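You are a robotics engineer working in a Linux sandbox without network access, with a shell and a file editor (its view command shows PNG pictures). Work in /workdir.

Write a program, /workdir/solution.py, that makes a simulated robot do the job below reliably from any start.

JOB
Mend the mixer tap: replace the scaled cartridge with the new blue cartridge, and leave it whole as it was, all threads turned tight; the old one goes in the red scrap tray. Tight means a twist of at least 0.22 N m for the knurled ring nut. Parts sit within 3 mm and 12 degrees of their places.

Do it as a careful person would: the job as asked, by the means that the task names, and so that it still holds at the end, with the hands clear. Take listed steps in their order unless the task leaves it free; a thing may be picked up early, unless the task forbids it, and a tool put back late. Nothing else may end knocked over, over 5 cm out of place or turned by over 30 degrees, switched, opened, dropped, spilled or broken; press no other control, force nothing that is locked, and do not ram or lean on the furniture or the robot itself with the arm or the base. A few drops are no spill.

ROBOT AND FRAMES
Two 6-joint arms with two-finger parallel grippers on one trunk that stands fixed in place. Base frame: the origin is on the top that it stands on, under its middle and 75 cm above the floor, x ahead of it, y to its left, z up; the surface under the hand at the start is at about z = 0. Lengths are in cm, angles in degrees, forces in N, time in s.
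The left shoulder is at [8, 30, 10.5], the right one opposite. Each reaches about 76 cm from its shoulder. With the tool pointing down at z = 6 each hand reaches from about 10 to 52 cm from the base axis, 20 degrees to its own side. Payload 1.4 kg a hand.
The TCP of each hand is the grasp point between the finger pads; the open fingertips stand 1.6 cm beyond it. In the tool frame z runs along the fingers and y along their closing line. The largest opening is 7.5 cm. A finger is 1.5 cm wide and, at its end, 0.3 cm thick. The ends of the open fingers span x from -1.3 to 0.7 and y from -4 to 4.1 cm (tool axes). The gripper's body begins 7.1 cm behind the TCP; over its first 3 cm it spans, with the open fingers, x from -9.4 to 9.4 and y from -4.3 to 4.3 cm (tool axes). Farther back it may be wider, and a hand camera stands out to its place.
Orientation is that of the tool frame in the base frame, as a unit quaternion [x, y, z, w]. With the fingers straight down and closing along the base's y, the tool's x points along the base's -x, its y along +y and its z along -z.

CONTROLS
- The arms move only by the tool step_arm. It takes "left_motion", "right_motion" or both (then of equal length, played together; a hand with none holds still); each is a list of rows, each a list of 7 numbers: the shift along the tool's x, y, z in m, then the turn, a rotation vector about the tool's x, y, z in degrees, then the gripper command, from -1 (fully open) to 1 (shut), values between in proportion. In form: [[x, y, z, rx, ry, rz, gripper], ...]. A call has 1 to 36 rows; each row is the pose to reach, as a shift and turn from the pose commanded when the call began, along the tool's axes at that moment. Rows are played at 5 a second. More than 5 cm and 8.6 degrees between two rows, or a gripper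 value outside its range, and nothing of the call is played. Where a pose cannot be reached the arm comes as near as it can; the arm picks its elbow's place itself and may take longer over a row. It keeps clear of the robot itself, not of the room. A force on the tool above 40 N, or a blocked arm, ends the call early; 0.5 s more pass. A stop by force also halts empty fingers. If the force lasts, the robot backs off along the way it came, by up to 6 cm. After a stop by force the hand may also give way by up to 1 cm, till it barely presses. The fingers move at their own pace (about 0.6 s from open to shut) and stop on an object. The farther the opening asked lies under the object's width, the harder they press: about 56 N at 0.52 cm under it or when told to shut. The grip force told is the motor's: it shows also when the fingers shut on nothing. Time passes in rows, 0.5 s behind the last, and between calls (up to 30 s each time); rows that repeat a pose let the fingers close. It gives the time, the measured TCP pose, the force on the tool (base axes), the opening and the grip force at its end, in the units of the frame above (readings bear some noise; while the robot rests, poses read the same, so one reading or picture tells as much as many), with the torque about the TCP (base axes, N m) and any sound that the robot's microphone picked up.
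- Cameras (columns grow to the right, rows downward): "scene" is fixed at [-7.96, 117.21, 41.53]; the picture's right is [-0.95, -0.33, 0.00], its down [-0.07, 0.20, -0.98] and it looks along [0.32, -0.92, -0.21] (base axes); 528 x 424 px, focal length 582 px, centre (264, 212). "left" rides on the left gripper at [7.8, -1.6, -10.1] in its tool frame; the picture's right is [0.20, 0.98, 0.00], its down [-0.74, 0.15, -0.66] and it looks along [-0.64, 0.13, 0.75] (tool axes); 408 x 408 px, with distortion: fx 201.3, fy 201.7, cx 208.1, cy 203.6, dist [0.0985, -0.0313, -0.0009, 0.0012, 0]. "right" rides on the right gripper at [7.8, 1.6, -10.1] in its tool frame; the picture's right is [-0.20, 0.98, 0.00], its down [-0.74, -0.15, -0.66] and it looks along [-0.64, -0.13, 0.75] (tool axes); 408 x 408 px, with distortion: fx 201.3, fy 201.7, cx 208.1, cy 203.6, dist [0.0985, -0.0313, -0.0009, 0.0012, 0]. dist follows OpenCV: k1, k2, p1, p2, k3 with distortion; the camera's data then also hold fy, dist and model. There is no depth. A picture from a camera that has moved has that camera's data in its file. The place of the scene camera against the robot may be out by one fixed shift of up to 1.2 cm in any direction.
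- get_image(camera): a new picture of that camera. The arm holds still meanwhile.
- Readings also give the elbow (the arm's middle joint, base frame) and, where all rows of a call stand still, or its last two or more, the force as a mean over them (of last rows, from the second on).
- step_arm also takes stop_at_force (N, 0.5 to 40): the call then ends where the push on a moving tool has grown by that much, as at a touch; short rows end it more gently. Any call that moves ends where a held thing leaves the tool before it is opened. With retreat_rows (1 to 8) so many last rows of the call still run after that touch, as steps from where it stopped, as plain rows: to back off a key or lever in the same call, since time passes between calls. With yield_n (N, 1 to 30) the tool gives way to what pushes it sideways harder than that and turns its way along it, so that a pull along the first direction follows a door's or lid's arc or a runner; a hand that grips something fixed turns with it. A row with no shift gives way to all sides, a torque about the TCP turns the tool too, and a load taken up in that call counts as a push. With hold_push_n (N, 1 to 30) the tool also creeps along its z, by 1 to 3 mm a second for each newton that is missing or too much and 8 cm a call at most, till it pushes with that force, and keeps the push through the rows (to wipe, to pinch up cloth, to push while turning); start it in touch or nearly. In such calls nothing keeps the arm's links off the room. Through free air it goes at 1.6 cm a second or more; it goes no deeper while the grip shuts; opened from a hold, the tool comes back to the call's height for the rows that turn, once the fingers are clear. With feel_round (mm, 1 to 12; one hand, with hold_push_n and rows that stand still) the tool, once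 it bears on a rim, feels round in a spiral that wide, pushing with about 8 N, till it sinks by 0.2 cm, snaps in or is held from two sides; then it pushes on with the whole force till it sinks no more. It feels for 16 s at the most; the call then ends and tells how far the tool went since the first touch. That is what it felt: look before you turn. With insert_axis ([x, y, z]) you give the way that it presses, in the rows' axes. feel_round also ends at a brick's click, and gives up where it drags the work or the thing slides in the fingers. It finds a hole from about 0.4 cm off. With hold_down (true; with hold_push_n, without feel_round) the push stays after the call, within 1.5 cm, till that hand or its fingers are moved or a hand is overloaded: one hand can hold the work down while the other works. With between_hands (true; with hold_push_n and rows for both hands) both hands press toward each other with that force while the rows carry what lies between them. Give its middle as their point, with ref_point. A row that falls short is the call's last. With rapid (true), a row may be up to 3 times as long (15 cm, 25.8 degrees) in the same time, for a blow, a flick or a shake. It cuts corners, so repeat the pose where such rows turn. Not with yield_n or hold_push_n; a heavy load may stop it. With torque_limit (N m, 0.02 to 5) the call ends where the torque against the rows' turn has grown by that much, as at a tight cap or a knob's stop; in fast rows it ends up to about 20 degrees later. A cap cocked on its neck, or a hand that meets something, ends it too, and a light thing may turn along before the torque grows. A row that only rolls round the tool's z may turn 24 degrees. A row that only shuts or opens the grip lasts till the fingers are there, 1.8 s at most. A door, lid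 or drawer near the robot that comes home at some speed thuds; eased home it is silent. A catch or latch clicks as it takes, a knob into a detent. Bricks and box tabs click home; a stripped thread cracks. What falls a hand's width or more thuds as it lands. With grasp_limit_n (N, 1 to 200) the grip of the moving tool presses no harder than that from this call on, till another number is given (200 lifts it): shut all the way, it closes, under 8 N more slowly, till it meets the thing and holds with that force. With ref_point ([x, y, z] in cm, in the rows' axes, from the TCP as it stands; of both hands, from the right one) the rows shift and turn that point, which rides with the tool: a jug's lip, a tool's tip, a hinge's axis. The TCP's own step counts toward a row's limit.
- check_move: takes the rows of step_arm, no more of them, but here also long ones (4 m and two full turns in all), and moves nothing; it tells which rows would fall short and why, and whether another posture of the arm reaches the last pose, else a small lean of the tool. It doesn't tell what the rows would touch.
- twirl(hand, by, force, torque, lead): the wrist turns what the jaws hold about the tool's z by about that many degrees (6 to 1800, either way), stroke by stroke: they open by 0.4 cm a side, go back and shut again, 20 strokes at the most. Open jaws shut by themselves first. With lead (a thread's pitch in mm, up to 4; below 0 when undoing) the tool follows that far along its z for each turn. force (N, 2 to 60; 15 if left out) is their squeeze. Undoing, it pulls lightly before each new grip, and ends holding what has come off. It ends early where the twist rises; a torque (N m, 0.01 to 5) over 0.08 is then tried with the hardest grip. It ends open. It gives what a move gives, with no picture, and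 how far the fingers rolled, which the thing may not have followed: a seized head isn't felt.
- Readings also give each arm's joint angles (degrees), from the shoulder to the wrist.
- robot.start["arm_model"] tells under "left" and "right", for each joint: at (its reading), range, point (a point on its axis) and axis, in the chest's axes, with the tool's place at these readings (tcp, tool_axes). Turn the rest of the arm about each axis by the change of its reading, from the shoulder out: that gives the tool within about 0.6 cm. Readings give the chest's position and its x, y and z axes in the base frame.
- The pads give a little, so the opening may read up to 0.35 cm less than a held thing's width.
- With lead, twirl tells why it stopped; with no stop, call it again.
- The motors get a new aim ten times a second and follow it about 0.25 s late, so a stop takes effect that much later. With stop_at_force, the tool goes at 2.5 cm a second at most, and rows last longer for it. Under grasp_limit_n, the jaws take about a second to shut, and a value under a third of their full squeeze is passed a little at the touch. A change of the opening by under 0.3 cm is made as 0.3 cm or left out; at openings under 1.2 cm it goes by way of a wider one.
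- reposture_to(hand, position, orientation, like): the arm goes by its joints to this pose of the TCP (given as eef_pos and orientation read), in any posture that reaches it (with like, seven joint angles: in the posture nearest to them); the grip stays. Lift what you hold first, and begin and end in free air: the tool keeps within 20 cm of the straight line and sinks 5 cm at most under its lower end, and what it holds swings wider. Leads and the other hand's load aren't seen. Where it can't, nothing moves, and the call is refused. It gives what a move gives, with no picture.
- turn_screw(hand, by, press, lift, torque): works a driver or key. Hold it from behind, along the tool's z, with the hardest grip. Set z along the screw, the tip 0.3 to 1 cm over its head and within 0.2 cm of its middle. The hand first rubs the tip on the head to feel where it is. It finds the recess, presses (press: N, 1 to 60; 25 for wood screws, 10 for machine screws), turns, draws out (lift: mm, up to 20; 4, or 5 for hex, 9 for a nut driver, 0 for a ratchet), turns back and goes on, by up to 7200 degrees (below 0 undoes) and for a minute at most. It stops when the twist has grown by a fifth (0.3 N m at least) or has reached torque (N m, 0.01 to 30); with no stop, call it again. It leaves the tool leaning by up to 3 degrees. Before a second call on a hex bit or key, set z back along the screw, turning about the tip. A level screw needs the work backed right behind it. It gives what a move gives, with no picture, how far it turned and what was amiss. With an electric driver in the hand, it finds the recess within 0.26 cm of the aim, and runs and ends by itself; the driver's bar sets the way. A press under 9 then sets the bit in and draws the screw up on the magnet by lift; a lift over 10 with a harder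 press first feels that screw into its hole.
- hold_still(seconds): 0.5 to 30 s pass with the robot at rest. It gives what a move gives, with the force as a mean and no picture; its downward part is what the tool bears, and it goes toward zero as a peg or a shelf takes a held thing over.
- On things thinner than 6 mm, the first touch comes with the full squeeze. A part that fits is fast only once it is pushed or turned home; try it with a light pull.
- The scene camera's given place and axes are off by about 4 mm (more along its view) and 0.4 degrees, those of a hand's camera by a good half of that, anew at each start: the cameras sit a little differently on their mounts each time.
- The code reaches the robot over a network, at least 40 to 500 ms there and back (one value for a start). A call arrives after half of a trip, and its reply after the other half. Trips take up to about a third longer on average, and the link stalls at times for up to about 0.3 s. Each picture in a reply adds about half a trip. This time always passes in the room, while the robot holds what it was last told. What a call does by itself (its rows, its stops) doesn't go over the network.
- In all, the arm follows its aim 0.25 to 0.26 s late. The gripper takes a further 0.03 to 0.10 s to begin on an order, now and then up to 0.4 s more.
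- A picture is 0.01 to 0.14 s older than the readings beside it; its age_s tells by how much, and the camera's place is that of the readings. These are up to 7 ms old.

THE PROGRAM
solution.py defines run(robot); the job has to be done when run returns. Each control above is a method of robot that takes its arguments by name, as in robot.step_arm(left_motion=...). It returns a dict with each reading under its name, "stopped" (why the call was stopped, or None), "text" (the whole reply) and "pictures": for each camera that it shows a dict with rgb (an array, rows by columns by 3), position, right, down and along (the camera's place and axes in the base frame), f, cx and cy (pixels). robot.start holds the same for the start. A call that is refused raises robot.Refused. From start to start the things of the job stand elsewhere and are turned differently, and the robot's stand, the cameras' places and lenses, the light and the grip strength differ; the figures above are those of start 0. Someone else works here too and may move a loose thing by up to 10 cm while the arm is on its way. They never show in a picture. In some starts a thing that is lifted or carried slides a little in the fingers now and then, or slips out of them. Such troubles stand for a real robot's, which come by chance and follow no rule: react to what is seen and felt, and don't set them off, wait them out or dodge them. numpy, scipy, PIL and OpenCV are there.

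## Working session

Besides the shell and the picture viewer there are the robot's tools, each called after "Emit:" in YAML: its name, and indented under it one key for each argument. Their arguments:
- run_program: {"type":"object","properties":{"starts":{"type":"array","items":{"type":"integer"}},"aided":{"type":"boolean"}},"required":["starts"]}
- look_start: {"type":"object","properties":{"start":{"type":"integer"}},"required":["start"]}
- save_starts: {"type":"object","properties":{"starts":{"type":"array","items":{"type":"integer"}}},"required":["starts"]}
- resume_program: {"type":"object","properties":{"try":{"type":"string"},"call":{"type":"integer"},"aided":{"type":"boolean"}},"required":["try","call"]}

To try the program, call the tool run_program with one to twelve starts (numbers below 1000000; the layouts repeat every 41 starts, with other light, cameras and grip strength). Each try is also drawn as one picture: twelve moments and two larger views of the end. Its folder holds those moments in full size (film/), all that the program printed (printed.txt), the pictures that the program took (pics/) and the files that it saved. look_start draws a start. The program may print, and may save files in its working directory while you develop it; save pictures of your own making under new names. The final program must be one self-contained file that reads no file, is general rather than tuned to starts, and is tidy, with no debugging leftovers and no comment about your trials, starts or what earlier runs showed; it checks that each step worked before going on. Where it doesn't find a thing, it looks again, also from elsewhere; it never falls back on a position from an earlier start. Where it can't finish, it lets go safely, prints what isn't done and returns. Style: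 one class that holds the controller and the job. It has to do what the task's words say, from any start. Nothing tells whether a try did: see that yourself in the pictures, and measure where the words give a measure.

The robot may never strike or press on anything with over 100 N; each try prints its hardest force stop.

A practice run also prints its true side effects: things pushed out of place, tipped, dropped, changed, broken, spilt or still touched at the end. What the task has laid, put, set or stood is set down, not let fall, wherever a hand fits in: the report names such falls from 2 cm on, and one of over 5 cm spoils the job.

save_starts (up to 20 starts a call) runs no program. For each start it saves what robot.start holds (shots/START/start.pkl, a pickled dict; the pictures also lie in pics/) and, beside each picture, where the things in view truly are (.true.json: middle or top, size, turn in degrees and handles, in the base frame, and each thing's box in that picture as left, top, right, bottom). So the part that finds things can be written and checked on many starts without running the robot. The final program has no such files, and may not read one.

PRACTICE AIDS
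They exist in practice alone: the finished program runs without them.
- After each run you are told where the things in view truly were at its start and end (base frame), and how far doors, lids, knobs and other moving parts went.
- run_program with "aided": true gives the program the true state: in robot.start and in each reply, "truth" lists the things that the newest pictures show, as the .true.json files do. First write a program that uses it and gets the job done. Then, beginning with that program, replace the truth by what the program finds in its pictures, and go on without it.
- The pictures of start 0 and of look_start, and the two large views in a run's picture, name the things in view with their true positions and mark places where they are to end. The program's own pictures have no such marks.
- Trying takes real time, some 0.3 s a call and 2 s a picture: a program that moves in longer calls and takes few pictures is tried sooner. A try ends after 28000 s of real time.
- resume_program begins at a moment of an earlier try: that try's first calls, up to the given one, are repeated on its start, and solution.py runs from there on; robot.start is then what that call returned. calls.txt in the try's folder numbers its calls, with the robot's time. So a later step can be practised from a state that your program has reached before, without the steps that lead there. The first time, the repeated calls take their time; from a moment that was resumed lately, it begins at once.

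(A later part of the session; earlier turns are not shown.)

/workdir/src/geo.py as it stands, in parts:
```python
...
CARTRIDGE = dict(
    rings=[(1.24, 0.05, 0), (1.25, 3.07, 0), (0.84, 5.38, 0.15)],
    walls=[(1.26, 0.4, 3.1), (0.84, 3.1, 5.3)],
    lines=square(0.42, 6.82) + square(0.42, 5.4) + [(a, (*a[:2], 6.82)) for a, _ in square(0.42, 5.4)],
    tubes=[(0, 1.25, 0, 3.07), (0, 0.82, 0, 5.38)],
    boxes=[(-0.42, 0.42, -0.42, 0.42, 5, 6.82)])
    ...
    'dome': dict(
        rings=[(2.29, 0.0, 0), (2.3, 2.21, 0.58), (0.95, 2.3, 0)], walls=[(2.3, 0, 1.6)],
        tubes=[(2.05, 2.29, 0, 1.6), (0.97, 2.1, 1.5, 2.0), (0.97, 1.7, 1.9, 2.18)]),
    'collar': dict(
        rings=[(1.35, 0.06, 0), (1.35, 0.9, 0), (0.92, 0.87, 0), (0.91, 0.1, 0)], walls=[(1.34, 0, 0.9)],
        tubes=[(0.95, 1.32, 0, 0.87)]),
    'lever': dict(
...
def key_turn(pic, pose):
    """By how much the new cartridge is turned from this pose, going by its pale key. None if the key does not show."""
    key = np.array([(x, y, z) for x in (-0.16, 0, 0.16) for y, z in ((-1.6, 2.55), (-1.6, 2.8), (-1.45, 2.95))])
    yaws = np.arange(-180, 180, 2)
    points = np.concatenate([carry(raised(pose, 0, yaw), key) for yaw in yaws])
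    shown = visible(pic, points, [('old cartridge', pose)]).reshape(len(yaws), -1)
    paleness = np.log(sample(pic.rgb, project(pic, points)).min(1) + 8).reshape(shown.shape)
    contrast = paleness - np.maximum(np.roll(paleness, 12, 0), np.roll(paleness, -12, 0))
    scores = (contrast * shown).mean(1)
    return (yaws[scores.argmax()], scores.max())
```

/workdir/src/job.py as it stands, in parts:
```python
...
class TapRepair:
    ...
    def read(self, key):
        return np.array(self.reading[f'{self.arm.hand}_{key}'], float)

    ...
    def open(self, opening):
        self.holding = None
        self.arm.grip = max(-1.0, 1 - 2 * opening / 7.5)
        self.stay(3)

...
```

```bash
cd /workdir && sed -n 420,870p src/job.py
```

```text
        return self.pose_of(name)

    def check_held(self, pic):
        """Measures how the held part sits between the fingers."""
        name, pads = self.holding, inv(self.held) @ frame(UP * 0.8)
        for spread, search in (((0.12, 0.05, 0.12, 0.6, 1.5, 2), 5), ((0.5, 0.08, 0.5, 1.5, 12, 8), 20)):
            fit = match(pic, {name: 0.0}, pic.tool @ self.held, spread, pads, self.on_tap(), search,
                        (3, 2, 1.5, 1.5) if search < 10 else (8, 5, 3, 2, 1.5))
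            if fit.support > 0.55:
                break
        note('held', name, step_of(inv(pic.tool @ self.held @ pads) @ fit.pose @ pads), 'support', fit.support, fit.count)  #DBG
        show(pic, {name: 0.0}, fit, self.on_tap())  #DBG
        if fit.support < 0.42:
            raise RuntimeError(f'the {name} is not seen between the fingers')
        self.held = inv(pic.tool) @ fit.pose

    # Gripping and setting down

    def effort(self, pose, rise, grip):
        """How awkward it is to hold a part by this grip from a pose up to rise above it."""
        joints = [self.joints_for(raised(pose, height) @ grip, 3.5) for height in (rise, 0)]
        return np.inf if joints[0] is None or joints[1] is None else abs(joints[0][5]) / 15

    def best_grip(self, name, source, rise, target=None, target_rise=0.0):
        """The grip that leans least and lets a part go up from source and down to target. Gives its cost too."""
        azimuths = np.array([60, 75, 90, 105, 120, 270] if name == 'lever' else range(0, 360, 15))
        best = np.inf, None
        for lean in (0,) if name == 'nut' else range(0, 42, 3):
            if lean >= best[0]:
                break
            grips = [grip_on(name, azimuth, lean) for azimuth in azimuths]
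            costs = lean + np.array([self.effort(source, rise, grip) for grip in grips])
            if target is not None:
                later = np.array([self.effort(target, target_rise, grip) for grip in grips])
                costs += later if PARTS[name].keyed else later.min()
            if PARTS[name].keyed:
                costs += np.abs(wrap(azimuths - 90)) / 8
            if costs.min() < best[0]:
                best = costs.min(), grips[costs.argmin()]
        return best

    def best_turn(self, target, rise):
        """The target, turned about its axis as suits the arm that holds a part."""
        return min((raised(target, 0, yaw) for yaw in range(0, 360, 15)),
                   key=lambda pose: self.effort(pose, rise, inv(self.held)))

    def close(self, name):
        self.arm.grip = 1.0
        self.stay(6, grasp_limit_n=PARTS[name].squeeze)
        if abs(self.read('grip_width') - PARTS[name].width) > 0.4:
            self.open(PARTS[name].width + 2)
            raise RuntimeError(f'the fingers missed the {name}')

    def open(self, opening):
        self.holding = None
        self.arm.grip = max(-1.0, 1 - 2 * opening / 7.5)
        self.stay(3)

    def come_to(self, name, grip, opening):
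        """Brings the fingers to a part, looking on the way."""
        hover = max(3.5, 15.2 - self.fitted[name] - PARTS[name].hold + FINGERTIP) if name in self.fitted else 3.5
        self.travel(raised(self.pose_of(name), hover) @ grip, opening)
        for _ in range(3):
            before = self.pose_of(name)
            pose = self.sight(name)
            if norm(pose[:2, 3] - before[:2, 3]) < 0.6:
                break
            self.glide(raised(pose, hover) @ grip)
        self.glide(raised(pose, 2.0) @ grip, pace=1.0)
        self.trim(raised(pose, 2.0) @ grip)
        self.settle(raised(pose, 0.7) @ grip, 0.15)
        goal = self.sight(name) @ grip
        self.settle(goal, 0.11)

    def take_hold(self, name):
        self.close(name)
        self.holding, self.held = name, inv(self.tool()) @ self.pose_of(name)
        self.held[1, 3] -= carry(self.held, UP * (PARTS[name].hold - 0.8))[1]

    def grasp(self, name, grip):
        if grip is None:
            raise RuntimeError(f'the {name} is out of reach')
        note('GRASP', name, step_of(grip @ frame(axes=DOWN)))  #DBG
        self.come_to(name, grip, PARTS[name].width + 2.2)
        self.take_hold(name)

    def lose_hold(self):
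        name, self.holding = self.holding, None
        if name not in self.fitted:
            fallen = levelled(self.tool() @ self.held)
            self.loose[name] = at_height(fallen, self.ground_at(fallen[:3, 3]))
        raise RuntimeError(f'the {name} slipped out of the fingers')

    def push(self):
        """How hard the tool presses down, beyond the joints' friction."""
        return self.read('contact_force')[2] - self.arm.drag

    def sink(self, goal, free, limit):
        """Lowers the tool toward goal till it presses with limit or a part snaps in. Gives its height above goal.

        More than free above goal it should meet nothing; there it is steered onto the line that leads down to goal.
        """
        height, step, drags = self.aimed()[2, 3] - goal[2, 3], 0.3, []
        self.heard.clear()
        while True:
            height -= step
            stopped = self.glide(above(goal, height))
            *aside, actual = (self.tool() - goal)[:3, 3]
            step = 0.3 if self.push() < 12 else 0.15
            note('  sink', height, actual, np.array(aside))  #DBG
            if actual > free and actual - height < 0.5:
                drags.append(self.read('contact_force')[2])
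                self.arm.drag = np.clip(np.median(drags), 0, 8)
                self.trim(above(goal, height), 0.7)
                if actual < free + 0.45 and norm(aside) > 0.08 and len(drags) < 9:
                    step = 0.06
            elif self.push() > limit and actual - height > 0.1 or self.read('contact_force')[2] > 33:
                return actual
            if stopped or 'snap' in self.heard or actual < -0.9 or height < actual - 2.5:
                return actual

    def unload(self):
        """Takes the push off the tool where it has got to."""
        self.glide(at_height(self.aimed(), self.tool()[2, 3] + 0.05), pace=0.4)

    def let_go(self, rise=3.5):
        self.open(PARTS[self.holding].width + 1.4)
        self.glide(above(self.aimed(), rise), pace=1.0)

    def set_down(self, target):
        name = self.holding
        self.travel(raised(target, 2.6) @ inv(self.held))
        self.check_held(self.picture())
        goal = target @ inv(self.held)
        self.settle(above(goal, 1.5), 0.2)
        if self.sink(goal, 0.5, TOUCH) > 0.7:
            raise RuntimeError(f'something is in the way of the {name}')
        self.unload()
        self.loose[name] = levelled(self.tool() @ self.held)
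        self.let_go()

    def free_spot(self):
        """A pose on the board for the held part, away from the other parts and from the tap."""
        name, arm = self.holding, self.arm
        pic = self.view(arm.places['board'][:3, 3], 20.0, 3.0)
        if not self.track('board', pic):
            self.find_flat('board')
        if 'new cartridge' in self.loose and name != 'new cartridge':
            last = self.loose['new cartridge']
            pose = self.spot_part('new cartridge', pic, levelled(last))
            if pose is None:
                self.find_part('new cartridge', last[:3, 3])
            else:
                self.loose['new cartridge'] = pose
        board = at_height(levelled(arm.places['board']), arm.table + BOARD_TOP)
        taken = [(arm.places['plate'][:2, 3], 15.0), (carry(arm.places['plate'], [0, -9, 0])[:2], 10.0), (arm.base[:2], 18.0)]
        for other, pose in self.loose.items():
            if other != name:
                taken.append((pose[:2, 3], 10.0 if 'cartridge' in other else 7.0))
                taken += [(carry(pose, [0, -6, 0])[:2], 6.0)] * (other == 'lever')
        best = -np.inf, None
        for x in np.arange(-7.5, 7.6, 1):
            for y in np.arange(-8.5, 8.6, 1):
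                place = carry(board, [x, y, 0])
                pose = upright(place, bearing_of(place - arm.base) - azimuth_of(inv(self.held)))
                ends = [place, carry(pose, [0, -6, 0])] if name == 'lever' else [place]
                room = min(norm(end[:2] - point) - (gap if k == 0 else gap - 5) for k, end in enumerate(ends) for point, gap in taken)
                score = min(room, 0.5) * 10 - abs(norm((place - arm.base)[:2]) - 27) / 6 + norm([x, y]) / 4
                if score > best[0]:
                    best = score, pose
        note('spot for', name, best[0], best[1][:3, 3])  #DBG
        return best[1]

    # Work on the tap

    def draw_off(self, name):
        """Pulls the held part up until it is clear of the tap."""
        spec, start = PARTS[name], self.aimed()
        rise = spec.seat + spec.guided - (inv(self.arm.places['plate']) @ start @ self.held)[2, 3]
        if self.glide(above(start, rise), pace=0.25) or self.tool()[2, 3] < start[2, 3] + rise - 1.0:
            raise RuntimeError(f'the {name} does not come off')
        del self.fitted[name]
        self.glide(above(start, rise + max(spec.entry + 1.5 - spec.seat - spec.guided, 0)), pace=0.6)
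        pic = self.picture()
        self.check_held(pic)
        self.track('plate', pic)

    def strokes(self):
        """The grips on the nut at the two ends of a turning stroke, as azimuths on the tap."""
        tap = self.arm.places['plate']
        middle = bearing_of(tap[:3, 3] - self.arm.base) - yaw_of(tap)
        return middle - 84, middle + 84

    def round_nut(self, start, end, lift):
        """Moves the tool about the nut from one azimuth to another."""
        nut = raised(self.pose_of('nut'), lift)
        self.play([self.leaned(nut @ grip_on('nut', azimuth)) for azimuth in np.linspace(start, end, int(abs(end - start) / 15) + 2)[1:]])

    def wind(self, start, end, lift):
        """Turns the gripped nut in steps till it resists. Gives the twist that it bore over three steps, in N m."""
        way, now, twists, borne = np.sign(end - start), start, [0.0] * 3, 0.0
        while abs(end - now) > 0.5 and borne < 0.5:
            step = way * min(14 if twists[-1] < 0.18 else 3, abs(end - now))
            self.fitted['nut'] += step * PITCH / 360
            self.round_nut(now, now + step, lift)
            now += step
            self.twists.append(-way * self.read('torque')[2])
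            twists.append(self.twists[-1] - np.median(self.twists))
            borne = max(borne, twists[-1] if twists[-1] > 0.85 else min(twists[-3:]))
            drift = norm(self.tool()[:2, 3] - self.aimed()[:2, 3])
            note('  step', round(now - start), round(twists[-1], 2), drift)  #DBG
            if drift > 0.9:
                break
        if twists[-1] > 0.18:
            self.round_nut(now, now - way * twists[-1] * 7, lift)
        return borne

    def regrip_nut(self, azimuth):
        tap = self.arm.places['plate']
        middle = np.mean(self.strokes())
        self.open(PARTS['nut'].width + 1.8)
        self.round_nut(middle + wrap(azimuth_of(inv(tap) @ self.aimed()) - middle), azimuth, 0.2)
        self.fitted['nut'] = PARTS['nut'].seat + np.clip(self.seat_gap('nut'), 0, 0.6)
        self.settle(self.pose_of('nut') @ grip_on('nut', azimuth), 0.12)
        self.take_hold('nut')

    def nut_is_free(self):
        """Pulls lightly on the nut and tells if it follows."""
        start, before = self.aimed(), self.tool()[2, 3]
        for pull in np.arange(0.2, 2.0, 0.2):
            self.glide(above(start, pull))
            risen, force = self.tool()[2, 3] - before, -self.read('contact_force')[2] - 1.5 * self.arm.drag
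            note('  pull', pull, risen, self.read('contact_force'))  #DBG
            if force > 8:
                break
            if risen > 0.6:
                return True
        self.glide(start)
        return False

    def unscrew(self):
        low, high = self.strokes()
        self.grasp('nut', grip_on('nut', low))
        for _ in range(14):
            self.wind(low, high, 0.12)
            if self.nut_is_free():
                self.held = inv(self.tool()) @ raised(self.pose_of('nut'), self.tool()[2, 3] - (self.pose_of('nut') @ grip_on('nut', 0))[2, 3])
                return
            self.regrip_nut(low)
        raise RuntimeError('the nut does not come off')

    def take_off(self, name):
        if name == 'nut':
            self.unscrew()
        else:
            self.grasp(name, self.best_grip(name, self.pose_of(name), PARTS[name].guided)[1])
        self.draw_off(name)

    def remove(self, name):
        if name in self.fitted:
            self.take_off(name)
        if self.holding:
            self.set_down(self.free_spot())
        else:
            self.view(self.loose[name][:3, 3], 19.0, 4.0)
        self.sight(name)

    def scrap_cost(self, hand):
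        """The cheapest way for this hand to take the old cartridge from the tap to the tray: cost, grip and place."""
        self.arm = self.arms[hand]
        places = {**self.arms['right'].places, **self.arms['left'].places, **self.arm.places}
        tray = at_height(levelled(places['tray']), self.arm.table + TRAY_FLOOR)
        outward = tray[:3, 3] - self.arm.base
        tray[:3, 3] -= outward * [1, 1, 0] / norm(outward) * np.clip(norm(outward) - 40, 0, 2.5)
        source = raised(places['plate'], PARTS['old cartridge'].seat)
        return (*self.best_grip('old cartridge', source, PARTS['old cartridge'].guided, tray, 3.0), tray)

    def choose_scrap_hand(self):
        costs = {hand: self.scrap_cost(hand)[0] for hand in ('right', 'left')}
        note('scrap costs', costs)  #DBG
        if costs['left'] > max(20, costs['right']):
            self.rest()
            self.arm = self.arms['right']
            self.calibrate()

    def scrap(self):
        name = 'old cartridge'
        if name in self.fitted:
            self.find_flat('tray')
            self.grasp(name, self.scrap_cost(self.arm.hand)[1])
            self.draw_off(name)
        if not self.holding:
            self.pick_up(name, None)
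        self.find_flat('tray')
        self.set_down(self.best_turn(self.scrap_cost(self.arm.hand)[2], 3.0))
        self.sight(name)
        self.find_flat('tray')
        if np.abs((inv(self.arm.places['tray']) @ self.loose[name])[:2, 3]).max() > 6.5:
            raise RuntimeError(f'the {name} is not in the tray')
        del self.loose[name]
        if self.arm.hand == 'right':
            self.rest()
            self.arm = self.arms['left']

    def pick_up(self, name, target):
        self.grasp(name, self.best_grip(name, self.loose[name], 3.5, target, PARTS[name].guided)[1])
        del self.loose[name]
        self.glide(above(self.aimed(), 2.0), pace=0.5)
        self.check_held(self.picture())

    def aim(self, yaw, height):
        """Holds the part over the tap's axis at this height and looks at both. Gives the pose of its seat."""
        for _ in range(4):
            self.settle(raised(self.arm.places['plate'], height, yaw) @ inv(self.held), 0.15)
            pic = self.picture()
            self.check_held(pic)
            tap = self.tap_in(pic)
            error = step_of(inv(raised(tap, height, yaw)) @ pic.tool @ self.held)
            note('aim', error)  #DBG
            if norm(error[:2]) < 0.25 and abs(error[5]) < 2:
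                break
        return raised(tap, PARTS[self.holding].seat, yaw)

    def put_on(self, name):
        """Lowers the held part onto the tap till it is past every rim. Gives the tool's pose with the part seated.

        Where the part lands on a rim, it is lifted and tried again a little aside, along a spiral.
        """
        spec, tap = PARTS[name], self.arm.places['plate']
        yaw = 0.0 if spec.keyed else yaw_of(inv(tap) @ self.best_turn(raised(tap, spec.seat), spec.guided))
        if name == 'nut':
            yaw = self.strokes()[1] - azimuth_of(inv(self.held))
        self.travel(raised(tap, spec.entry + 1.9, yaw) @ inv(self.held))
        pic = self.picture()
        self.check_held(pic)
        self.tap_in(pic)
        for count in range(12):
            seat = self.aim(yaw, spec.seat + spec.rim + 1.6)
            aside = carry(upright([0, 0, 0], 137.5 * count), [0.08 * np.sqrt(count), 0, 0])
            goal = seat @ frame(aside) @ inv(self.held)
            gap = self.sink(goal, spec.rim + 0.25, TOUCH)
            if name == 'new cartridge' and gap < spec.rim - 0.5:
                gap = self.sink(goal, np.inf, spec.push)
            note('landed', name, gap, aside)  #DBG
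            if gap < spec.past:
                return goal
            if name == 'new cartridge' and gap < 1.2:
                yaw = -yaw + 4 * (yaw <= 0)
        raise RuntimeError(f'the {name} does not go on')

    def seat_gap(self, name):
        """How far a part on the tap stands above its seat, by a picture."""
        pic = self.picture()
        tap = self.tap_in(pic)
        below = [each for each in self.on_tap() if each[0] != name]
        fit = max((match(pic, standing(name), raised(tap, self.fitted[name] + gap), (0.06, 0.06, 0.3, 1.5, 1.5, 5), frame(UP), below)
                   for gap in (0.0, 0.3, 0.6, 1.0, 1.5)), key=lambda each: each.support)
        offset = step_of(inv(raised(tap, PARTS[name].seat)) @ fit.pose)
        note('seat gap', name, offset, fit.support)  #DBG
        show(pic, standing(name), fit, below)  #DBG
        if fit.support < 0.45:
            raise RuntimeError(f'the {name} is not seen on the tap')
        return offset[2]

    def press_home(self, name):
        """Presses on a part from above with the fingertips."""
        spec = PARTS[name]
        opening, height = spec.top
        grip = above(self.best_grip(name, raised(self.pose_of(name), height + FINGERTIP - spec.hold), 1.0)[1],
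                     height + FINGERTIP - spec.hold)
        self.come_to(name, above(grip, 1.0), opening)
        self.sink(raised(self.arm.places['plate'], spec.seat) @ grip, 0.7, 28)
        self.glide(at_height(self.aimed(), 17.5), pace=1.0)
        self.open(spec.width + 1.4)

    def screw_on(self):
        low, high = self.strokes()
        self.fitted['nut'] = (inv(self.arm.places['plate']) @ self.tool())[2, 3] - PARTS['nut'].hold
        slips = 0
        for count in range(14):
            twist = self.wind(high, low, -0.1)
            note('stroke', count, twist)  #DBG
            slips += twist > 0.35
            if twist > 0.5 or slips == 3:
                return
            self.regrip_nut(high)
        raise RuntimeError('the nut does not get tight')

    def refit(self, name):
        spec = PARTS[name]
        if name in self.fitted:
            self.take_off(name)
        if not self.holding:
            self.pick_up(name, raised(self.arm.places['plate'], spec.seat))
        goal = self.put_on(name)
        self.fitted[name] = spec.seat
        if name == 'nut':
            self.screw_on()
        else:
            if spec.snaps and 'snap' not in self.heard:
                self.sink(goal, np.inf, spec.push)
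            self.unload()
        self.fitted[name] = spec.seat
        self.let_go(spec.entry + 2.5 - spec.seat)
        gap = self.seat_gap(name)
        if spec.top and (gap > 0.2 or spec.snaps and 'snap' not in self.heard):
            self.press_home(name)
            gap = self.seat_gap(name)
        if gap > 0.28:
            raise RuntimeError(f'the {name} is not in its seat')

    def look_round(self):
        self.arm = self.arms['right']
        self.find_flat('tray')
        self.rest()
        self.arm = self.arms['left']
        self.calibrate()
        board = self.find_flat('board')[1].pose
        self.find_part('new cartridge', board[:3, 3])

    def back_off(self):
        """Lets go of a part that is still on the tap, and takes the hand up."""
        if self.holding in self.fitted:
            self.glide(self.tool())
            self.open(PARTS[self.holding].width + 1.4)
        self.glide(at_height(self.aimed(), max(self.tool()[2, 3], CLEAR)), pace=0.6)

    def steps(self):
        return ([(self.look_round,)] + [(self.remove, name) for name in ('lever', 'collar', 'dome', 'nut')]
                + [(self.choose_scrap_hand,), (self.scrap,)]
                + [(self.refit, name) for name in ('new cartridge', 'nut', 'dome', 'collar', 'lever')] + [(self.rest,)])

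    def work(self):
        for index, (step, *names) in enumerate(self.steps()):
            if checkpoint(self, index, step, names): continue  #DBG
            for attempt in range(4):
                try:
                    if attempt:
                        self.back_off()
                    step(*names)
                    break
                except (RuntimeError, self.robot.Refused) as trouble:
                    note('TROUBLE', trouble, traceback.extract_tb(trouble.__traceback__)[-2:][0].name)  #DBG
                    print(trouble)
            else:
                return


def run(robot):
    TapRepair(robot).work()
```

```bash
cd /workdir && cat dev/wrap.py dev/build.py dev/lg.py dev/ov.py dev/t4.py dev/bias2.py; ls runs | tail -40; nproc
```

```text
# ---- development wrapper ----
import pickle, base64, zlib, traceback, time as _time, os
np.set_printoptions(suppress=True, precision=2, linewidth=220)
_LOG = open('log.txt', 'w')
_S = SimpleNamespace(calls=CALLS0, truth=None, n=0, job=None)
def note(*a):
    _LOG.write(' '.join(f'{x:.2f}' if isinstance(x, (float, np.floating)) else str(x) for x in a) + '\n'); _LOG.flush()
def trace(job, rows):
    r = job.reading; a = job.arm
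    extra = [l for l in r['text'].split('\n') if l.strip() and not l.startswith(('left_', 'right_', 'chest', 'time', 'left joints', 'right joints', 'truth'))]
    want = job.pose_at(a.command - a.bias); got = job.tool()
    note(f'    #{_S.calls} t{r["time"]} n{rows} {a.hand[0]}', want[:3, 3], 'err', got[:3, 3] - want[:3, 3], np.round(step_of(got @ inv(want))[3:], 1), 'F', r[a.hand + '_contact_force'], 'T', r[a.hand + '_torque'], 'w', r[a.hand + '_grip_width'], r[a.hand + '_gripper_force'], r['stopped'] or '', extra or '')
def show(pic, stack, fit, others=()):
    _S.n += 1
    p = {k: v for k, v in vars(pic).items() if k != 'edges'}; p['rgb'] = np.uint8(p['rgb'])
    pickle.dump(dict(pic=p, stack=dict(stack), fit=vars(fit), others=list(others), truth=_S.truth, call=_S.calls, holding=_S.job and _S.job.holding), open(f'fit{_S.n:03d}_{list(stack)[-1][:3]}.pkl', 'wb'))
    note(f'      [fit{_S.n:03d}]')
class _Robot:
    def __init__(s, r): s._r = r; s.start = r.start; s.Refused = r.Refused; s._last = None
    def __getattr__(s, k):
        def f(**kw):
            if _S.job is not None: _ALL.write(pickle.dumps((_S.calls, snapshot(_S.job)))); _ALL.flush()
            out = getattr(s._r, k)(**kw); _S.calls += 1
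            t = out.get('truth')
            if t and k == 'get_image':
                t = t['things'] if isinstance(t, dict) else t
                _S.truth = t
                cur = {x['name']: (tuple(x['centre']), x['yaw'], x['tilt']) for x in t if 'centre' in x}
                s._last = s._last or {}
                ch = {n: v for n, v in cur.items() if s._last.get(n) != v}; s._last.update(cur)
                if ch: note('      truth', '; '.join(f'{n.split()[-2][:5]}.{n.split()[-1][:4]} {list(v[0])} y{v[1]:.0f} t{v[2]}' for n, v in ch.items()))
            return out
        return f
_ALL = open('allstates.pkl', 'wb')
def snapshot(job):
    st = {k: v for k, v in vars(job).items() if k not in ('robot', 'reading')}
    keep = {h: a.pictures for h, a in job.arms.items()}
    for a in job.arms.values(): a.pictures = []
    raw = pickle.dumps((st, _S.calls, {k: v for k, v in job.reading.items() if k not in ('pictures', 'truth')}))
    for h, a in job.arms.items(): a.pictures = keep[h]
    return raw
def checkpoint(job, index, step, names):
    if index < FIRST: return True
    if index > LAST + 1: return True
    note('=====', index, step.__name__, names, 'call', _S.calls, 'cpu', _time.process_time())
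    open(f'state{index:02d}.pkl', 'wb').write(snapshot(job))
    return index > LAST
def run(robot):
    r = _Robot(robot)
    try:
        if STATE:
            job = TapRepair.__new__(TapRepair); st, _, reading = pickle.loads(zlib.decompress(base64.b64decode(STATE)))
            vars(job).update(st); job.robot = r; job.reading = reading
        else:
            job = TapRepair(r)
        _S.job = job
        EXTRA(job) if EXTRA else job.work()
    except Exception:
        note(traceback.format_exc()); print(traceback.format_exc()[-700:])
    note('END call', _S.calls, 'cpu', _time.process_time())
"""build.py final | build.py dev [last] | build.py resume RUN INDEX [last] [extra.py]"""
import sys,pickle,base64,zlib,re
src=open('/workdir/src/geo.py').read()+open('/workdir/src/job.py').read()
if sys.argv[1]=='final':
    out=''.join(l for l in src.splitlines(True) if '#DBG' not in l)
else:
    state=None;first=0;calls=0;rest=sys.argv[2:]
    if sys.argv[1]=='resume':
        first=int(rest[1].split('@')[0])
        if '@' in rest[1]:
            f=open(f'/workdir/runs/{rest[0]}/allstates.pkl','rb')
            while True:
                c,raw=pickle.load(f)
                if c==int(rest[1].split('@')[1]): break
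        else: raw=open(f'/workdir/runs/{rest[0]}/state{first:02d}.pkl','rb').read()
        calls=pickle.loads(raw)[1]
        state=base64.b64encode(zlib.compress(raw)).decode(); rest=rest[2:]; print('resume at call',calls)
    last=int(rest[0]) if rest else 99
    out=src+f'\nSTATE={state!r}\nFIRST={first}\nLAST={last}\nCALLS0={calls}\nEXTRA=None\n'+open('/workdir/dev/wrap.py').read()
    if len(rest)>1: out+=open(rest[1]).read()
open('/workdir/solution.py','w').write(out)
compile(out,'solution.py','exec')
"""lg.py RUN [from_pattern] [to_pattern] [-v]: compact log"""
import sys,glob,re
v='-v' in sys.argv; a=[x for x in sys.argv[1:] if x!='-v']
L=open(glob.glob(f'/workdir/runs/{a[0]}*/log.txt')[0]).read().split('\n')
if len(a)>1:
    i=next(k for k,l in enumerate(L) if re.search(a[1],l)); L=L[i:]
if len(a)>2:
    i=next((k for k,l in enumerate(L) if k and re.search(a[2],l)),len(L)); L=L[:i+1]
out=[];last=''
for l in L:
    l=re.sub(r'\s+',' ',l).replace('[ ','[').replace(' ]',']').strip()
    if l.startswith('[fit'): out[-1]+=' '+l[4:-1].lstrip('0').join('<>'); continue
    if l.startswith('#'):
        last=l
        if not v and not re.search('heard|stopped|reach|commanded',l): continue
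    if l.startswith('tint') and not v: continue
    if l.startswith(('sink','pull','step')) and not v:
        m=re.search(r'F \[.*?, .*?, (.*?)\]',last); l=' '.join(l.split()[:3])+(f' f{m[1]}' if m else '')
        if out[-1].startswith(l[:4]): out[-1]+=' |'+l[4:]; continue
    out.append(l[:230] if l.startswith(('truth','#')) else l)
print('\n'.join(out))
"""ov.py RUN cols scale half n1 n2 ... : overlays of fits (rotated 180), cropped round the fit (half=0: whole)"""
import sys,glob,pickle,numpy as np,cv2
from PIL import Image
sys.path.insert(0,'/workdir/src')
from geo import *
def load(run,n):
    d=pickle.load(open(glob.glob(f'/workdir/runs/{run}*/fit{int(n):03d}_*.pkl')[0],'rb'))
    pic=SimpleNamespace(**d['pic']); pic.rgb=np.float32(pic.rgb); pic.edges=edge_maps(pic.rgb)
    return pic,d
def draw(pic,stack,pose,others,sc,half,label='',centre=None,gain=1.5):
    im=cv2.resize(np.uint8(np.clip(pic.rgb*gain,0,255)),None,fx=sc,fy=sc,interpolation=cv2.INTER_CUBIC)
    pts,tan=seen_edges(pic,stack,pose,others) if stack else (np.zeros((0,3)),0)
    if len(pts):
        px,nm=pixels_and_normals(pic,pose,pts,tan); g,c=nearest_edges(pic,px,nm,1.5)
        for p,a,b in zip(px,g,c):
            cv2.circle(im,tuple(np.int32(np.round(((p+0.5)*sc-0.5)*8))),8,(0,255,0) if abs(a)<0.75 and b>0.3 else (255,0,255),-1,cv2.LINE_AA,3)
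    if half:
        c=project(pic,carry(pose,[[0,0,max(stack.values())+1]]))[0] if centre is None else np.array(centre)
        x,y=np.int32(np.clip(c,half,408-half)*sc); h=int(half*sc); im=im[y-h:y+h,x-h:x+h]
    im=np.ascontiguousarray(im[::-1,::-1]); cv2.putText(im,label,(3,14),0,0.5,(255,255,0),1)
    return im
def sheet(ims,cols,out='/tmp/a.png'):
    h=max(i.shape[0] for i in ims); w=max(i.shape[1] for i in ims)
    M=np.zeros((h*((len(ims)+cols-1)//cols),w*cols,3),np.uint8)
    for i,im in enumerate(ims): M[(i//cols)*h:(i//cols)*h+im.shape[0],(i%cols)*w:(i%cols)*w+im.shape[1]]=im
    Image.fromarray(M).save(out)
if __name__=='__main__':
    run,cols,sc,half=sys.argv[1],int(sys.argv[2]),float(sys.argv[3]),int(sys.argv[4]); ims=[]
    for n in sys.argv[5:]:
        raw=n.endswith('r'); n=n.rstrip('r'); pic,d=load(run,n)
        c=project(pic,carry(d['fit']['pose'],[[0,0,max(d['stack'].values())+1]]))[0]
        ims.append(draw(pic,{} if raw else d['stack'],d['fit']['pose'],d['others'],sc,half,f"{n} {list(d['stack'])[-1]} {d['fit']['support']:.2f}",c))
    sheet(ims,cols)
import sys,glob
sys.path.insert(0,'/workdir/dev')
from ov import *
np.set_printoptions(suppress=True,precision=2,linewidth=250)
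for run in sorted(glob.glob('runs/01[78]*')):
    run=run.split('/')[1]; out=[]
    for f in sorted(glob.glob(f'runs/{run}/fit*_new.pkl')):
        n=int(f.split('fit')[-1][:3]); pic,d=load(run,n)
        if len(d['stack'])>1 or d['fit']['support']<0.5: continue
        t=[x for x in d['truth'] if 'blue' in x['name']]
        if not t: continue
        y,sc=key_turn(pic,d['fit']['pose'])
        out.append(f"{wrap(yaw_of(d['fit']['pose'])-t[0]['yaw']):.0f}/{wrap(yaw_of(d['fit']['pose'])+y-t[0]['yaw']):.0f}({sc:.1f})")
    print(run,' '.join(out))
import sys,glob,re,copy
sys.path.insert(0,'/workdir/dev')
from ov import *
import geo
np.set_printoptions(suppress=True,precision=3,linewidth=250)
N={'new cartridge':('blue',3.4,-0.175),'nut':('nut',0.7,0),'dome':('dome',1.1,0),'collar':('collar',0.45,0),'lever':('lever',1.2,-2.8)}
C=[]
for run in sorted(sum((glob.glob(f'runs/{p}*') for p in sys.argv[1:]),[])):
    run=run.split('/')[1]; L=open(f'runs/{run}/log.txt').read().split('\n'); cnt={}
    for i,l in enumerate(L):
        if l.startswith('aim'):
            m=[int(x) for x in re.findall(r'\[fit(\d+)',' '.join(L[i-8:i]))]
            pic,d=load(run,m[-1]); name=d['holding']; cnt[name]=cnt.get(name,0)+1
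            if cnt[name]>3 or run=='018_start7': continue
            _,h=load(run,m[-2]); T={x['name']:x for x in d['truth']}; tap=T['mixer tap']
            axis=carry(upright([*tap['centre'][:2],0],tap['yaw']),[0,1.68,0])
            p=[x for k,x in T.items() if N[name][0] in k]
            if p: C.append((run,name,pic,d,h,np.array(p[0]['centre'])-axis))
base=copy.deepcopy(geo.SHAPES)
def scaled(sh,k):
    sh=dict(sh); sh['rings']=[(r*k,h,q) for r,h,q in sh['rings']]; sh['walls']=[(r*k,a,b) for r,a,b in sh['walls']]; return sh
for name in N:
    for k in (0.97,0.985,1,1.01):
        geo.SHAPES[name]=scaled(base[name],k); E=[];S=[]
        for run,nm,pic,d,h,true in C:
            if nm!=name: continue
            P=h['fit']['pose']; pads=frame(UP*(1.05 if 'cart' not in name else 4.35))
            for _ in range(3): f=match(pic,{name:0.0},P,(0.12,0.05,0.12,0.6,1.5,2),pads,h['others']); P=f.pose
            est=carry(P,[0,N[name][2],N[name][1]])-carry(d['fit']['pose'],[0,0,10]); est[2]+=10
            E.append(turn(UP*-yaw_of(pic.tool[:3,:3]@DOWN))@(est-true)); S.append(f.support)
        print(name,k,len(E),np.median(E,0),np.std(E,0),np.mean(S).round(2))
    geo.SHAPES[name]=base[name]
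002_start1
003_start0
004_start0
005_start0
006_start0
007_start0
008_start0
009_start0
010_start0
011_start0
012_start0
013_start0
014_start0
015_start0
016_start0
017_start1
017_start3
017_start5
017_start8
018_start10
018_start11
018_start12
018_start14
018_start16
018_start18
018_start2
018_start4
018_start6
018_start7
018_start8
018_start9
2
```

```bash
cd /workdir && grep -l "slipped" runs/01[78]*/log.txt; python3 dev/lg.py 018_start2 "===== 1" "TROUBLE" -v | tail -14 | cut -c1-420; echo; for r in 017_start1 017_start3 017_start5 017_start8; do grep -q slipped runs/$r/log.txt && python3 dev/lg.py $r "===== 1" "TROUBLE" -v | tail -8 | cut -c1-420; done; grep -n "slip\|left the\|thud" runs/018_start2/log.txt | cut -c1-700 | head
```

```text
runs/017_start3/log.txt
runs/018_start2/log.txt
track plate [0.01 0.04 -0.03 -0.06 -0.04 -0.19] support 0.70 280 <11>
#26 t58.2 n3 l [32.32 11.98 15.88] err [-0.12 0.09 -0.07] [-0. 0.5 0.1] F [4.9, -3.2, 1.9] T [0.03, 0.05, -0.01] w 5.91 0.00 ['head pan, tilt: [-4.0, 59.6]']
#27 t59.5 n3 l [32.32 11.98 14.58] err [-0.05 0.03 -0.09] [0. 0.3 0.] F [5.1, -3.0, 2.0] T [0.01, 0.07, 0.0] w 5.91 0.00 ['head pan, tilt: [-4.0, 59.6]']
track plate [-0.02 0.03 0.03 0.02 -0.02 0.09] support 0.71 275 <12>
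#29 t61.2 n2 l [32.34 11.98 13.94] err [-0.12 0.01 -0.04] [0.1 0.3 -0.] F [5.7, -2.7, 1.9] T [0.02, 0.07, -0.03] w 5.91 0.10 ['head pan, tilt: [-4.0, 59.6]']
#30 t62.4 n2 l [32.34 11.98 13.94] err [-0.01 -0.01 -0.08] [0. -0.1 -0.] F [4.2, -2.5, 1.8] T [0.0, 0.09, 0.0] w 5.91 0.10 ['head pan, tilt: [-4.0, 59.6]']
#31 t64.8 n7 l [32.34 11.98 13.94] err [0.01 -0.02 -0.09] [-0. 0.2 0.1] F [-1.7, 1.2, 0.6] T [0.02, -0.03, 0.01] w 3.69 53.10 ['head pan, tilt: [-4.0, 59.6]']
#32 t67.7 n11 l [32.34 11.98 16.15] err [0.2 -0.17 0.06] [-0.6 -0.6 -0.1] F [-5.2, 3.0, -4.0] T [-0.08, -0.02, -0.03] w 3.69 52.90 ['head pan, tilt: [-4.0, 59.6]', 'heard: pop']
#33 t69.1 n3 l [32.34 11.98 16.9] err [0.25 -0.19 0.04] [-0.6 -0.6 -0.1] F [-4.6, 2.7, -3.1] T [-0.05, 0.0, -0.01] w 3.69 53.00 ['head pan, tilt: [-4.0, 59.6]']
truth mixer.leve [29.1, 12.8, 16.3] y-119 t1
held lever [-0.01 0.03 0.02 0.04 0.7 -0.39] support 0.62 104 <13>
track plate [-0.02 -0.1 0.01 0.04 -0.04 -0.03] support 0.82 165 <14>
#35 t71.7 n17 l [31.36 39.9 20.] err [3.2 -23.85 -1.71] [-0.3 1.6 -41.5] F [1.3, 0.1, 1.5] T [0.0, -0.01, 0.02] w 0.00 37.50 stopped in row 4 (left hand): the held thing left the tool; the commanded pose is now the measured one ['
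TROUBLE the lever slipped out of the fingers play

#47 t84.9 n18 l [26.14 26.99 20.] err [0.18 -0.01 0.03] [0.3 -0.3 0.5] F [4.5, -0.8, 0.8] T [0.03, -0.03, 0.04] w 3.69 59.20
truth mixer.leve [23.6, 27.4, 19.1] y-97 t2
track board [0.16 0.23 0.44 -0.08 0.03 -0.65] support 0.77 133 <16>
spot new cartridge [34.97 18.93 1.79] -106.58 moved [-0.17 -0.48 -0.05] support 0.62 180 <17>
tint new cartridge [-0.95 -0.41]
spot for lever 6.89 [32.71 33.17 1.88]
#49 t89.3 n17 l [32.69 33.16 5.59] err [-0.13 0.06 1.77] [0.3 0.2 0.4] F [-0.5, 0.3, -0.3] T [0.02, 0.0, -0.03] w 0.00 45.00 stopped in row 15 (left hand): the held thing left the tool; the commanded pose is now the measured one [
TROUBLE the lever slipped out of the fingers play
85:    #35 t71.7 n17 l [31.36 39.9  20.  ] err [  3.2  -23.85  -1.71] [ -0.3   1.6 -41.5] F [1.3, 0.1, 1.5] T [0.0, -0.01, 0.02] w 0.00 37.50 stopped in row 4 (left hand): the held thing left the tool; the commanded pose is now the measured one ['head pan, tilt: [-4.0, 59.6]', 'stopped in row 4 (left hand): the held thing left the tool; the commanded pose is now the measured one']
86:TROUBLE the lever slipped out of the fingers play
```

```bash
cd /workdir && ls runs/018_start2 | grep -v fit | head -30; ls runs/018_start2/film; ls runs/018_start2/pics | wc -l; cat dev/x1.py
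```

```text
allstates.pkl
calls.txt
film
film.png
log.txt
pics
printed.txt
solution.py
state00.pkl
state01.pkl
00_0s.png
01_16s.png
02_31s.png
03_45s.png
04_58s.png
05_72s.png
06_85s.png
07_99s.png
08_112s.png
09_131s.png
10_149s.png
11_164s.png
80

def EXTRA(job):
    self=job
    low, high = self.strokes(); tap = self.arm.places['plate']; height=self.fitted['nut']
    self.close('nut',200)
    for k in range(14):
        now=high-113-2.5*k
        self.turn_about_tap(now,now-2.5,height-0.05)
        note('  step', now-2.5-high, wrap(yaw_of((inv(tap) @ self.tool())[:3, :3] @ DOWN) - high), self.read('torque')[2])
        if k%2==1: self.picture()
    self.glide(self.tool())
    self.let_go(6)
    self.picture()
    for k in range(2):
        self.reading=self.robot.reposture_to(hand='left',position=self.reading['left_eef_pos'],orientation=self.reading['left_orientation'],like=self.reading['left_joint angles'])
        note(self.reading['text'][:900]); trace(self,0)
        self.stay()
        self.glide(frame([0,0,1])@self.tool())
```

```bash
cd /workdir && grep -n "truth" runs/018_start2/log.txt | tail -12 | cut -c1-300; sed -n 85p runs/018_start2/log.txt | cut -c1-100; tail -30 runs/018_start2/calls.txt | head -12 | cut -c1-200
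```

```text
5:      truth mixer.tap [29.8, 12.5, 4.9] y-119 t0; blue.cart [39.8, 33.9, 4.5] y-95 t0; colla.ring [31.3, 11.7, 11.2] y-119 t0; dome.cove [31.3, 11.7, 9.6] y-119 t0; mixer.leve [28.9, 13.0, 13.2] y-119 t0; parts.boar [33.5, 40.4, 0.6] y-95 t0; scrap.tray [30.5, -10.2, 1.1] y-92 t0; tap.leaf [55.1, 
80:      truth mixer.leve [29.1, 12.8, 16.3] y-119 t1
90:      truth mixer.leve [14.9, -6.2, 1.2] y74 t0; scale.cart [31.2, 11.7, 10.1] y-119 t0
    #35 t71.7 n17 l [31.36 39.9  20.  ] err [  3.2  -23.85  -1.71] [ -0.3   1.6 -41.5] F [1.3, 0.1, 
54 107.0 s step_arm
55 109.3 s step_arm
56 109.6 s get_image
57 110.0 s get_image
58 112.2 s step_arm
59 112.4 s get_image
60 116.6 s step_arm
61 116.9 s get_image
62 121.5 s step_arm
63 121.7 s get_image
64 125.7 s step_arm
65 126.0 s get_image
```

View /workdir/runs/018_start2/film.png

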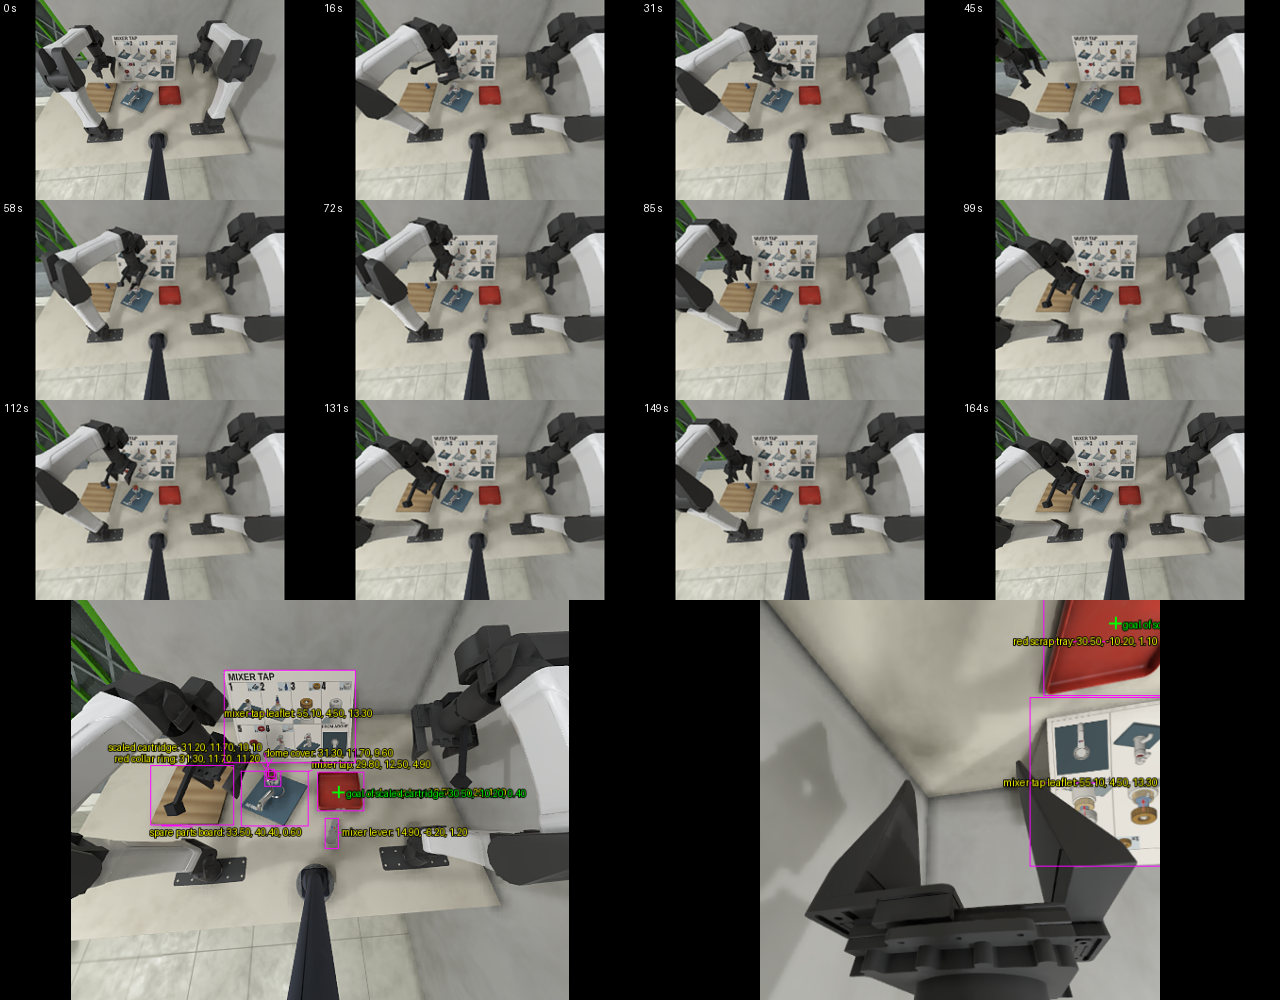

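```bash
cd /workdir && cp src/geo.py dev/geo_v3.py && cp src/job.py dev/job_v3.py && python3 - <<'EOF'
import re
g=open('src/geo.py').read()
g=g.replace("""    rings=[(1.24, 0.05, 0), (1.25, 3.07, 0), (0.84, 5.38, 0.15)],
    walls=[(1.26, 0.4, 3.1), (0.84, 3.1, 5.3)],""","""    rings=[(1.22, 0.05, 0), (1.23, 3.07, 0), (0.83, 5.38, 0.15)],
    walls=[(1.24, 0.4, 3.1), (0.83, 3.1, 5.3)],""")
g=g.replace("tubes=[(0, 1.25, 0, 3.07), (0, 0.82, 0, 5.38)],","tubes=[(0, 1.23, 0, 3.07), (0, 0.81, 0, 5.38)],")
g=g.replace("rings=[(2.29, 0.0, 0), (2.3, 2.21, 0.58), (0.95, 2.3, 0)], walls=[(2.3, 0, 1.6)],","rings=[(2.31, 0.0, 0), (2.32, 2.21, 0.58), (0.96, 2.3, 0)], walls=[(2.32, 0, 1.6)],")
g=g.replace("""rings=[(1.35, 0.06, 0), (1.35, 0.9, 0), (0.92, 0.87, 0), (0.91, 0.1, 0)], walls=[(1.34, 0, 0.9)],
        tubes=[(0.95, 1.32, 0, 0.87)]),""","""rings=[(1.32, 0.06, 0), (1.32, 0.9, 0), (0.9, 0.87, 0), (0.9, 0.1, 0)], walls=[(1.32, 0, 0.9)],
        tubes=[(0.93, 1.3, 0, 0.87)]),""")
g=g.replace("    return (yaws[scores.argmax()], scores.max())","    return yaws[scores.argmax()] if scores.max() > 0.28 else None")
open('src/geo.py','w').write(g)
EOF
python3 dev/lg.py 018_start6 "===== 3" "===== 4" | cut -c1-260 | head -40; python3 dev/lg.py 018_start6 "===== 9" "===== 10" | cut -c1-260 | head -50
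```

```text
===== 3 remove ['dome'] call 77 cpu 6.05
GRASP dome [-0. -0.1 1.85 0. 0. 90.]
track plate [0.02 0.02 -0.06 0.09 0.05 -0.2] support 0.69 337 <27>
track plate [0.16 0.07 0.02 0. -0.07 -0.18] support 0.64 323 <28>
#85 t157.6 n9 l [35.78 13.91 13.13] err [0.17 0.01 -0.16] [0.2 -0.3 0.2] F [-5.3, 2.8, -2.1] T [-0.02, -0.05, 0.0] w 4.50 30.60 ['heard: pop']
truth ring.nut [35.6, 14.2, 9.5] y-112 t0; dome.cove [35.8, 14.0, 14.5] y-113 t5
held dome [0.56 -0.08 0.73 -1.07 5.22 1.25] support 0.55 99 <29>
track plate [-0.17 -0.06 0.03 0.01 0.02 0.17] support 0.82 228 <30>
truth dome.cove [29.2, 42.7, 17.1] y-61 t3
track board [-0.01 -0. -0.04 -0.07 0.06 -0.08] support 0.80 140 <31>
spot new cartridge [39.32 38.17 1.67] -87.27 moved [-0.01 0.01 -0.02] support 0.84 186 <32>
spot for dome 6.00 [26.25 44.13 1.88]
truth dome.cove [26.2, 44.2, 4.3] y-54 t5
held dome [-0.32 0.06 0.7 0.76 5.4 2.09] support 0.89 96 <33>
sink 1.20 1.26 f1.9 | 0.90 1.05 f1.9 | 0.60 0.63 f1.5 | 0.54 0.53 f1.6 | 0.24 0.21 f2.0 | -0.06 0.02 f7.9 | -0.36 -0.14 f12.6
truth dome.cove [26.2, 43.7, 2.2] y-53 t0
spot dome [26.38 44.17 1.85] -56.30 moved [-0.04 0.1 0.07] support 0.62 122 <34>
===== 4 remove ['nut'] call 104 cpu 6.70
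===== 9 refit ['dome'] call 523 cpu 19.41
GRASP dome [-0. -0.1 1.85 0. 0. 90.]
spot dome [26.33 44. 1.69] -56.30 moved [0.12 -0.14 -0.16] support 0.70 123 <99>
spot dome [26.41 44.09 1.7] -56.30 moved [-0.04 0.12 0.01] support 0.75 122 <100>
truth dome.cove [27.0, 44.1, 3.6] y-54 t2
held dome [0.07 -0.03 -0.12 -0.1 0.15 0.18] support 0.84 88 <101>
truth dome.cove [35.6, 14.2, 16.5] y-111 t6
held dome [0.06 -0. -0.09 -0.29 -0.6 0.] support 0.90 88 <102>
track plate [-0.12 0.11 -0.04 0.01 0.05 0.21] support 0.86 277 <103>
truth dome.cove [35.8, 14.2, 12.7] y-110 t1
held dome [0. -0. 0.01 -0.14 0.22 -0.01] support 0.81 88 <104>
track plate [0.09 -0. -0.02 -0.03 -0.03 -0.09] support 0.86 216 <105>
aim [-0.05 0.09 -0.13 -0.25 0.2 -0.06]
sink 2.92 2.92 f1.8 | 2.62 2.40 f2.8 | 2.32 2.19 f0.5 | 2.02 1.96 f1.5 | 1.72 1.76 f1.2 | 1.42 1.48 f2.0 | 1.12 1.13 f1.8 | 0.82 0.90 f1.4 | 0.52 0.58 f1.2 | 0.22 0.35 f1.4 | -0.08 0.19 f6.5 | -0.38 0.08 f11.7
landed dome 0.08 [0. 0. 0.]
#554 t903.2 n2 l [35.83 14.05 10.27] err [-0.06 -0.05 0.64] [-0.7 -0.7 0.] F [1.7, -0.5, 14.1] T [-0.07, 0.08, 0.02] w 4.50 30.80 ['heard: snap']
sink -0.68 -0.04 f14.1
truth dome.cove [35.6, 14.2, 9.6] y-110 t0
track plate [-0.04 -0.06 0.01 0.16 0.05 0.05] support 0.73 333 <106>
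seat gap dome [0.01 -0.05 0.07 1.35 0.21 -0.01] 0.84 <107>
===== 10 refit ['collar'] call 558 cpu 20.23
```

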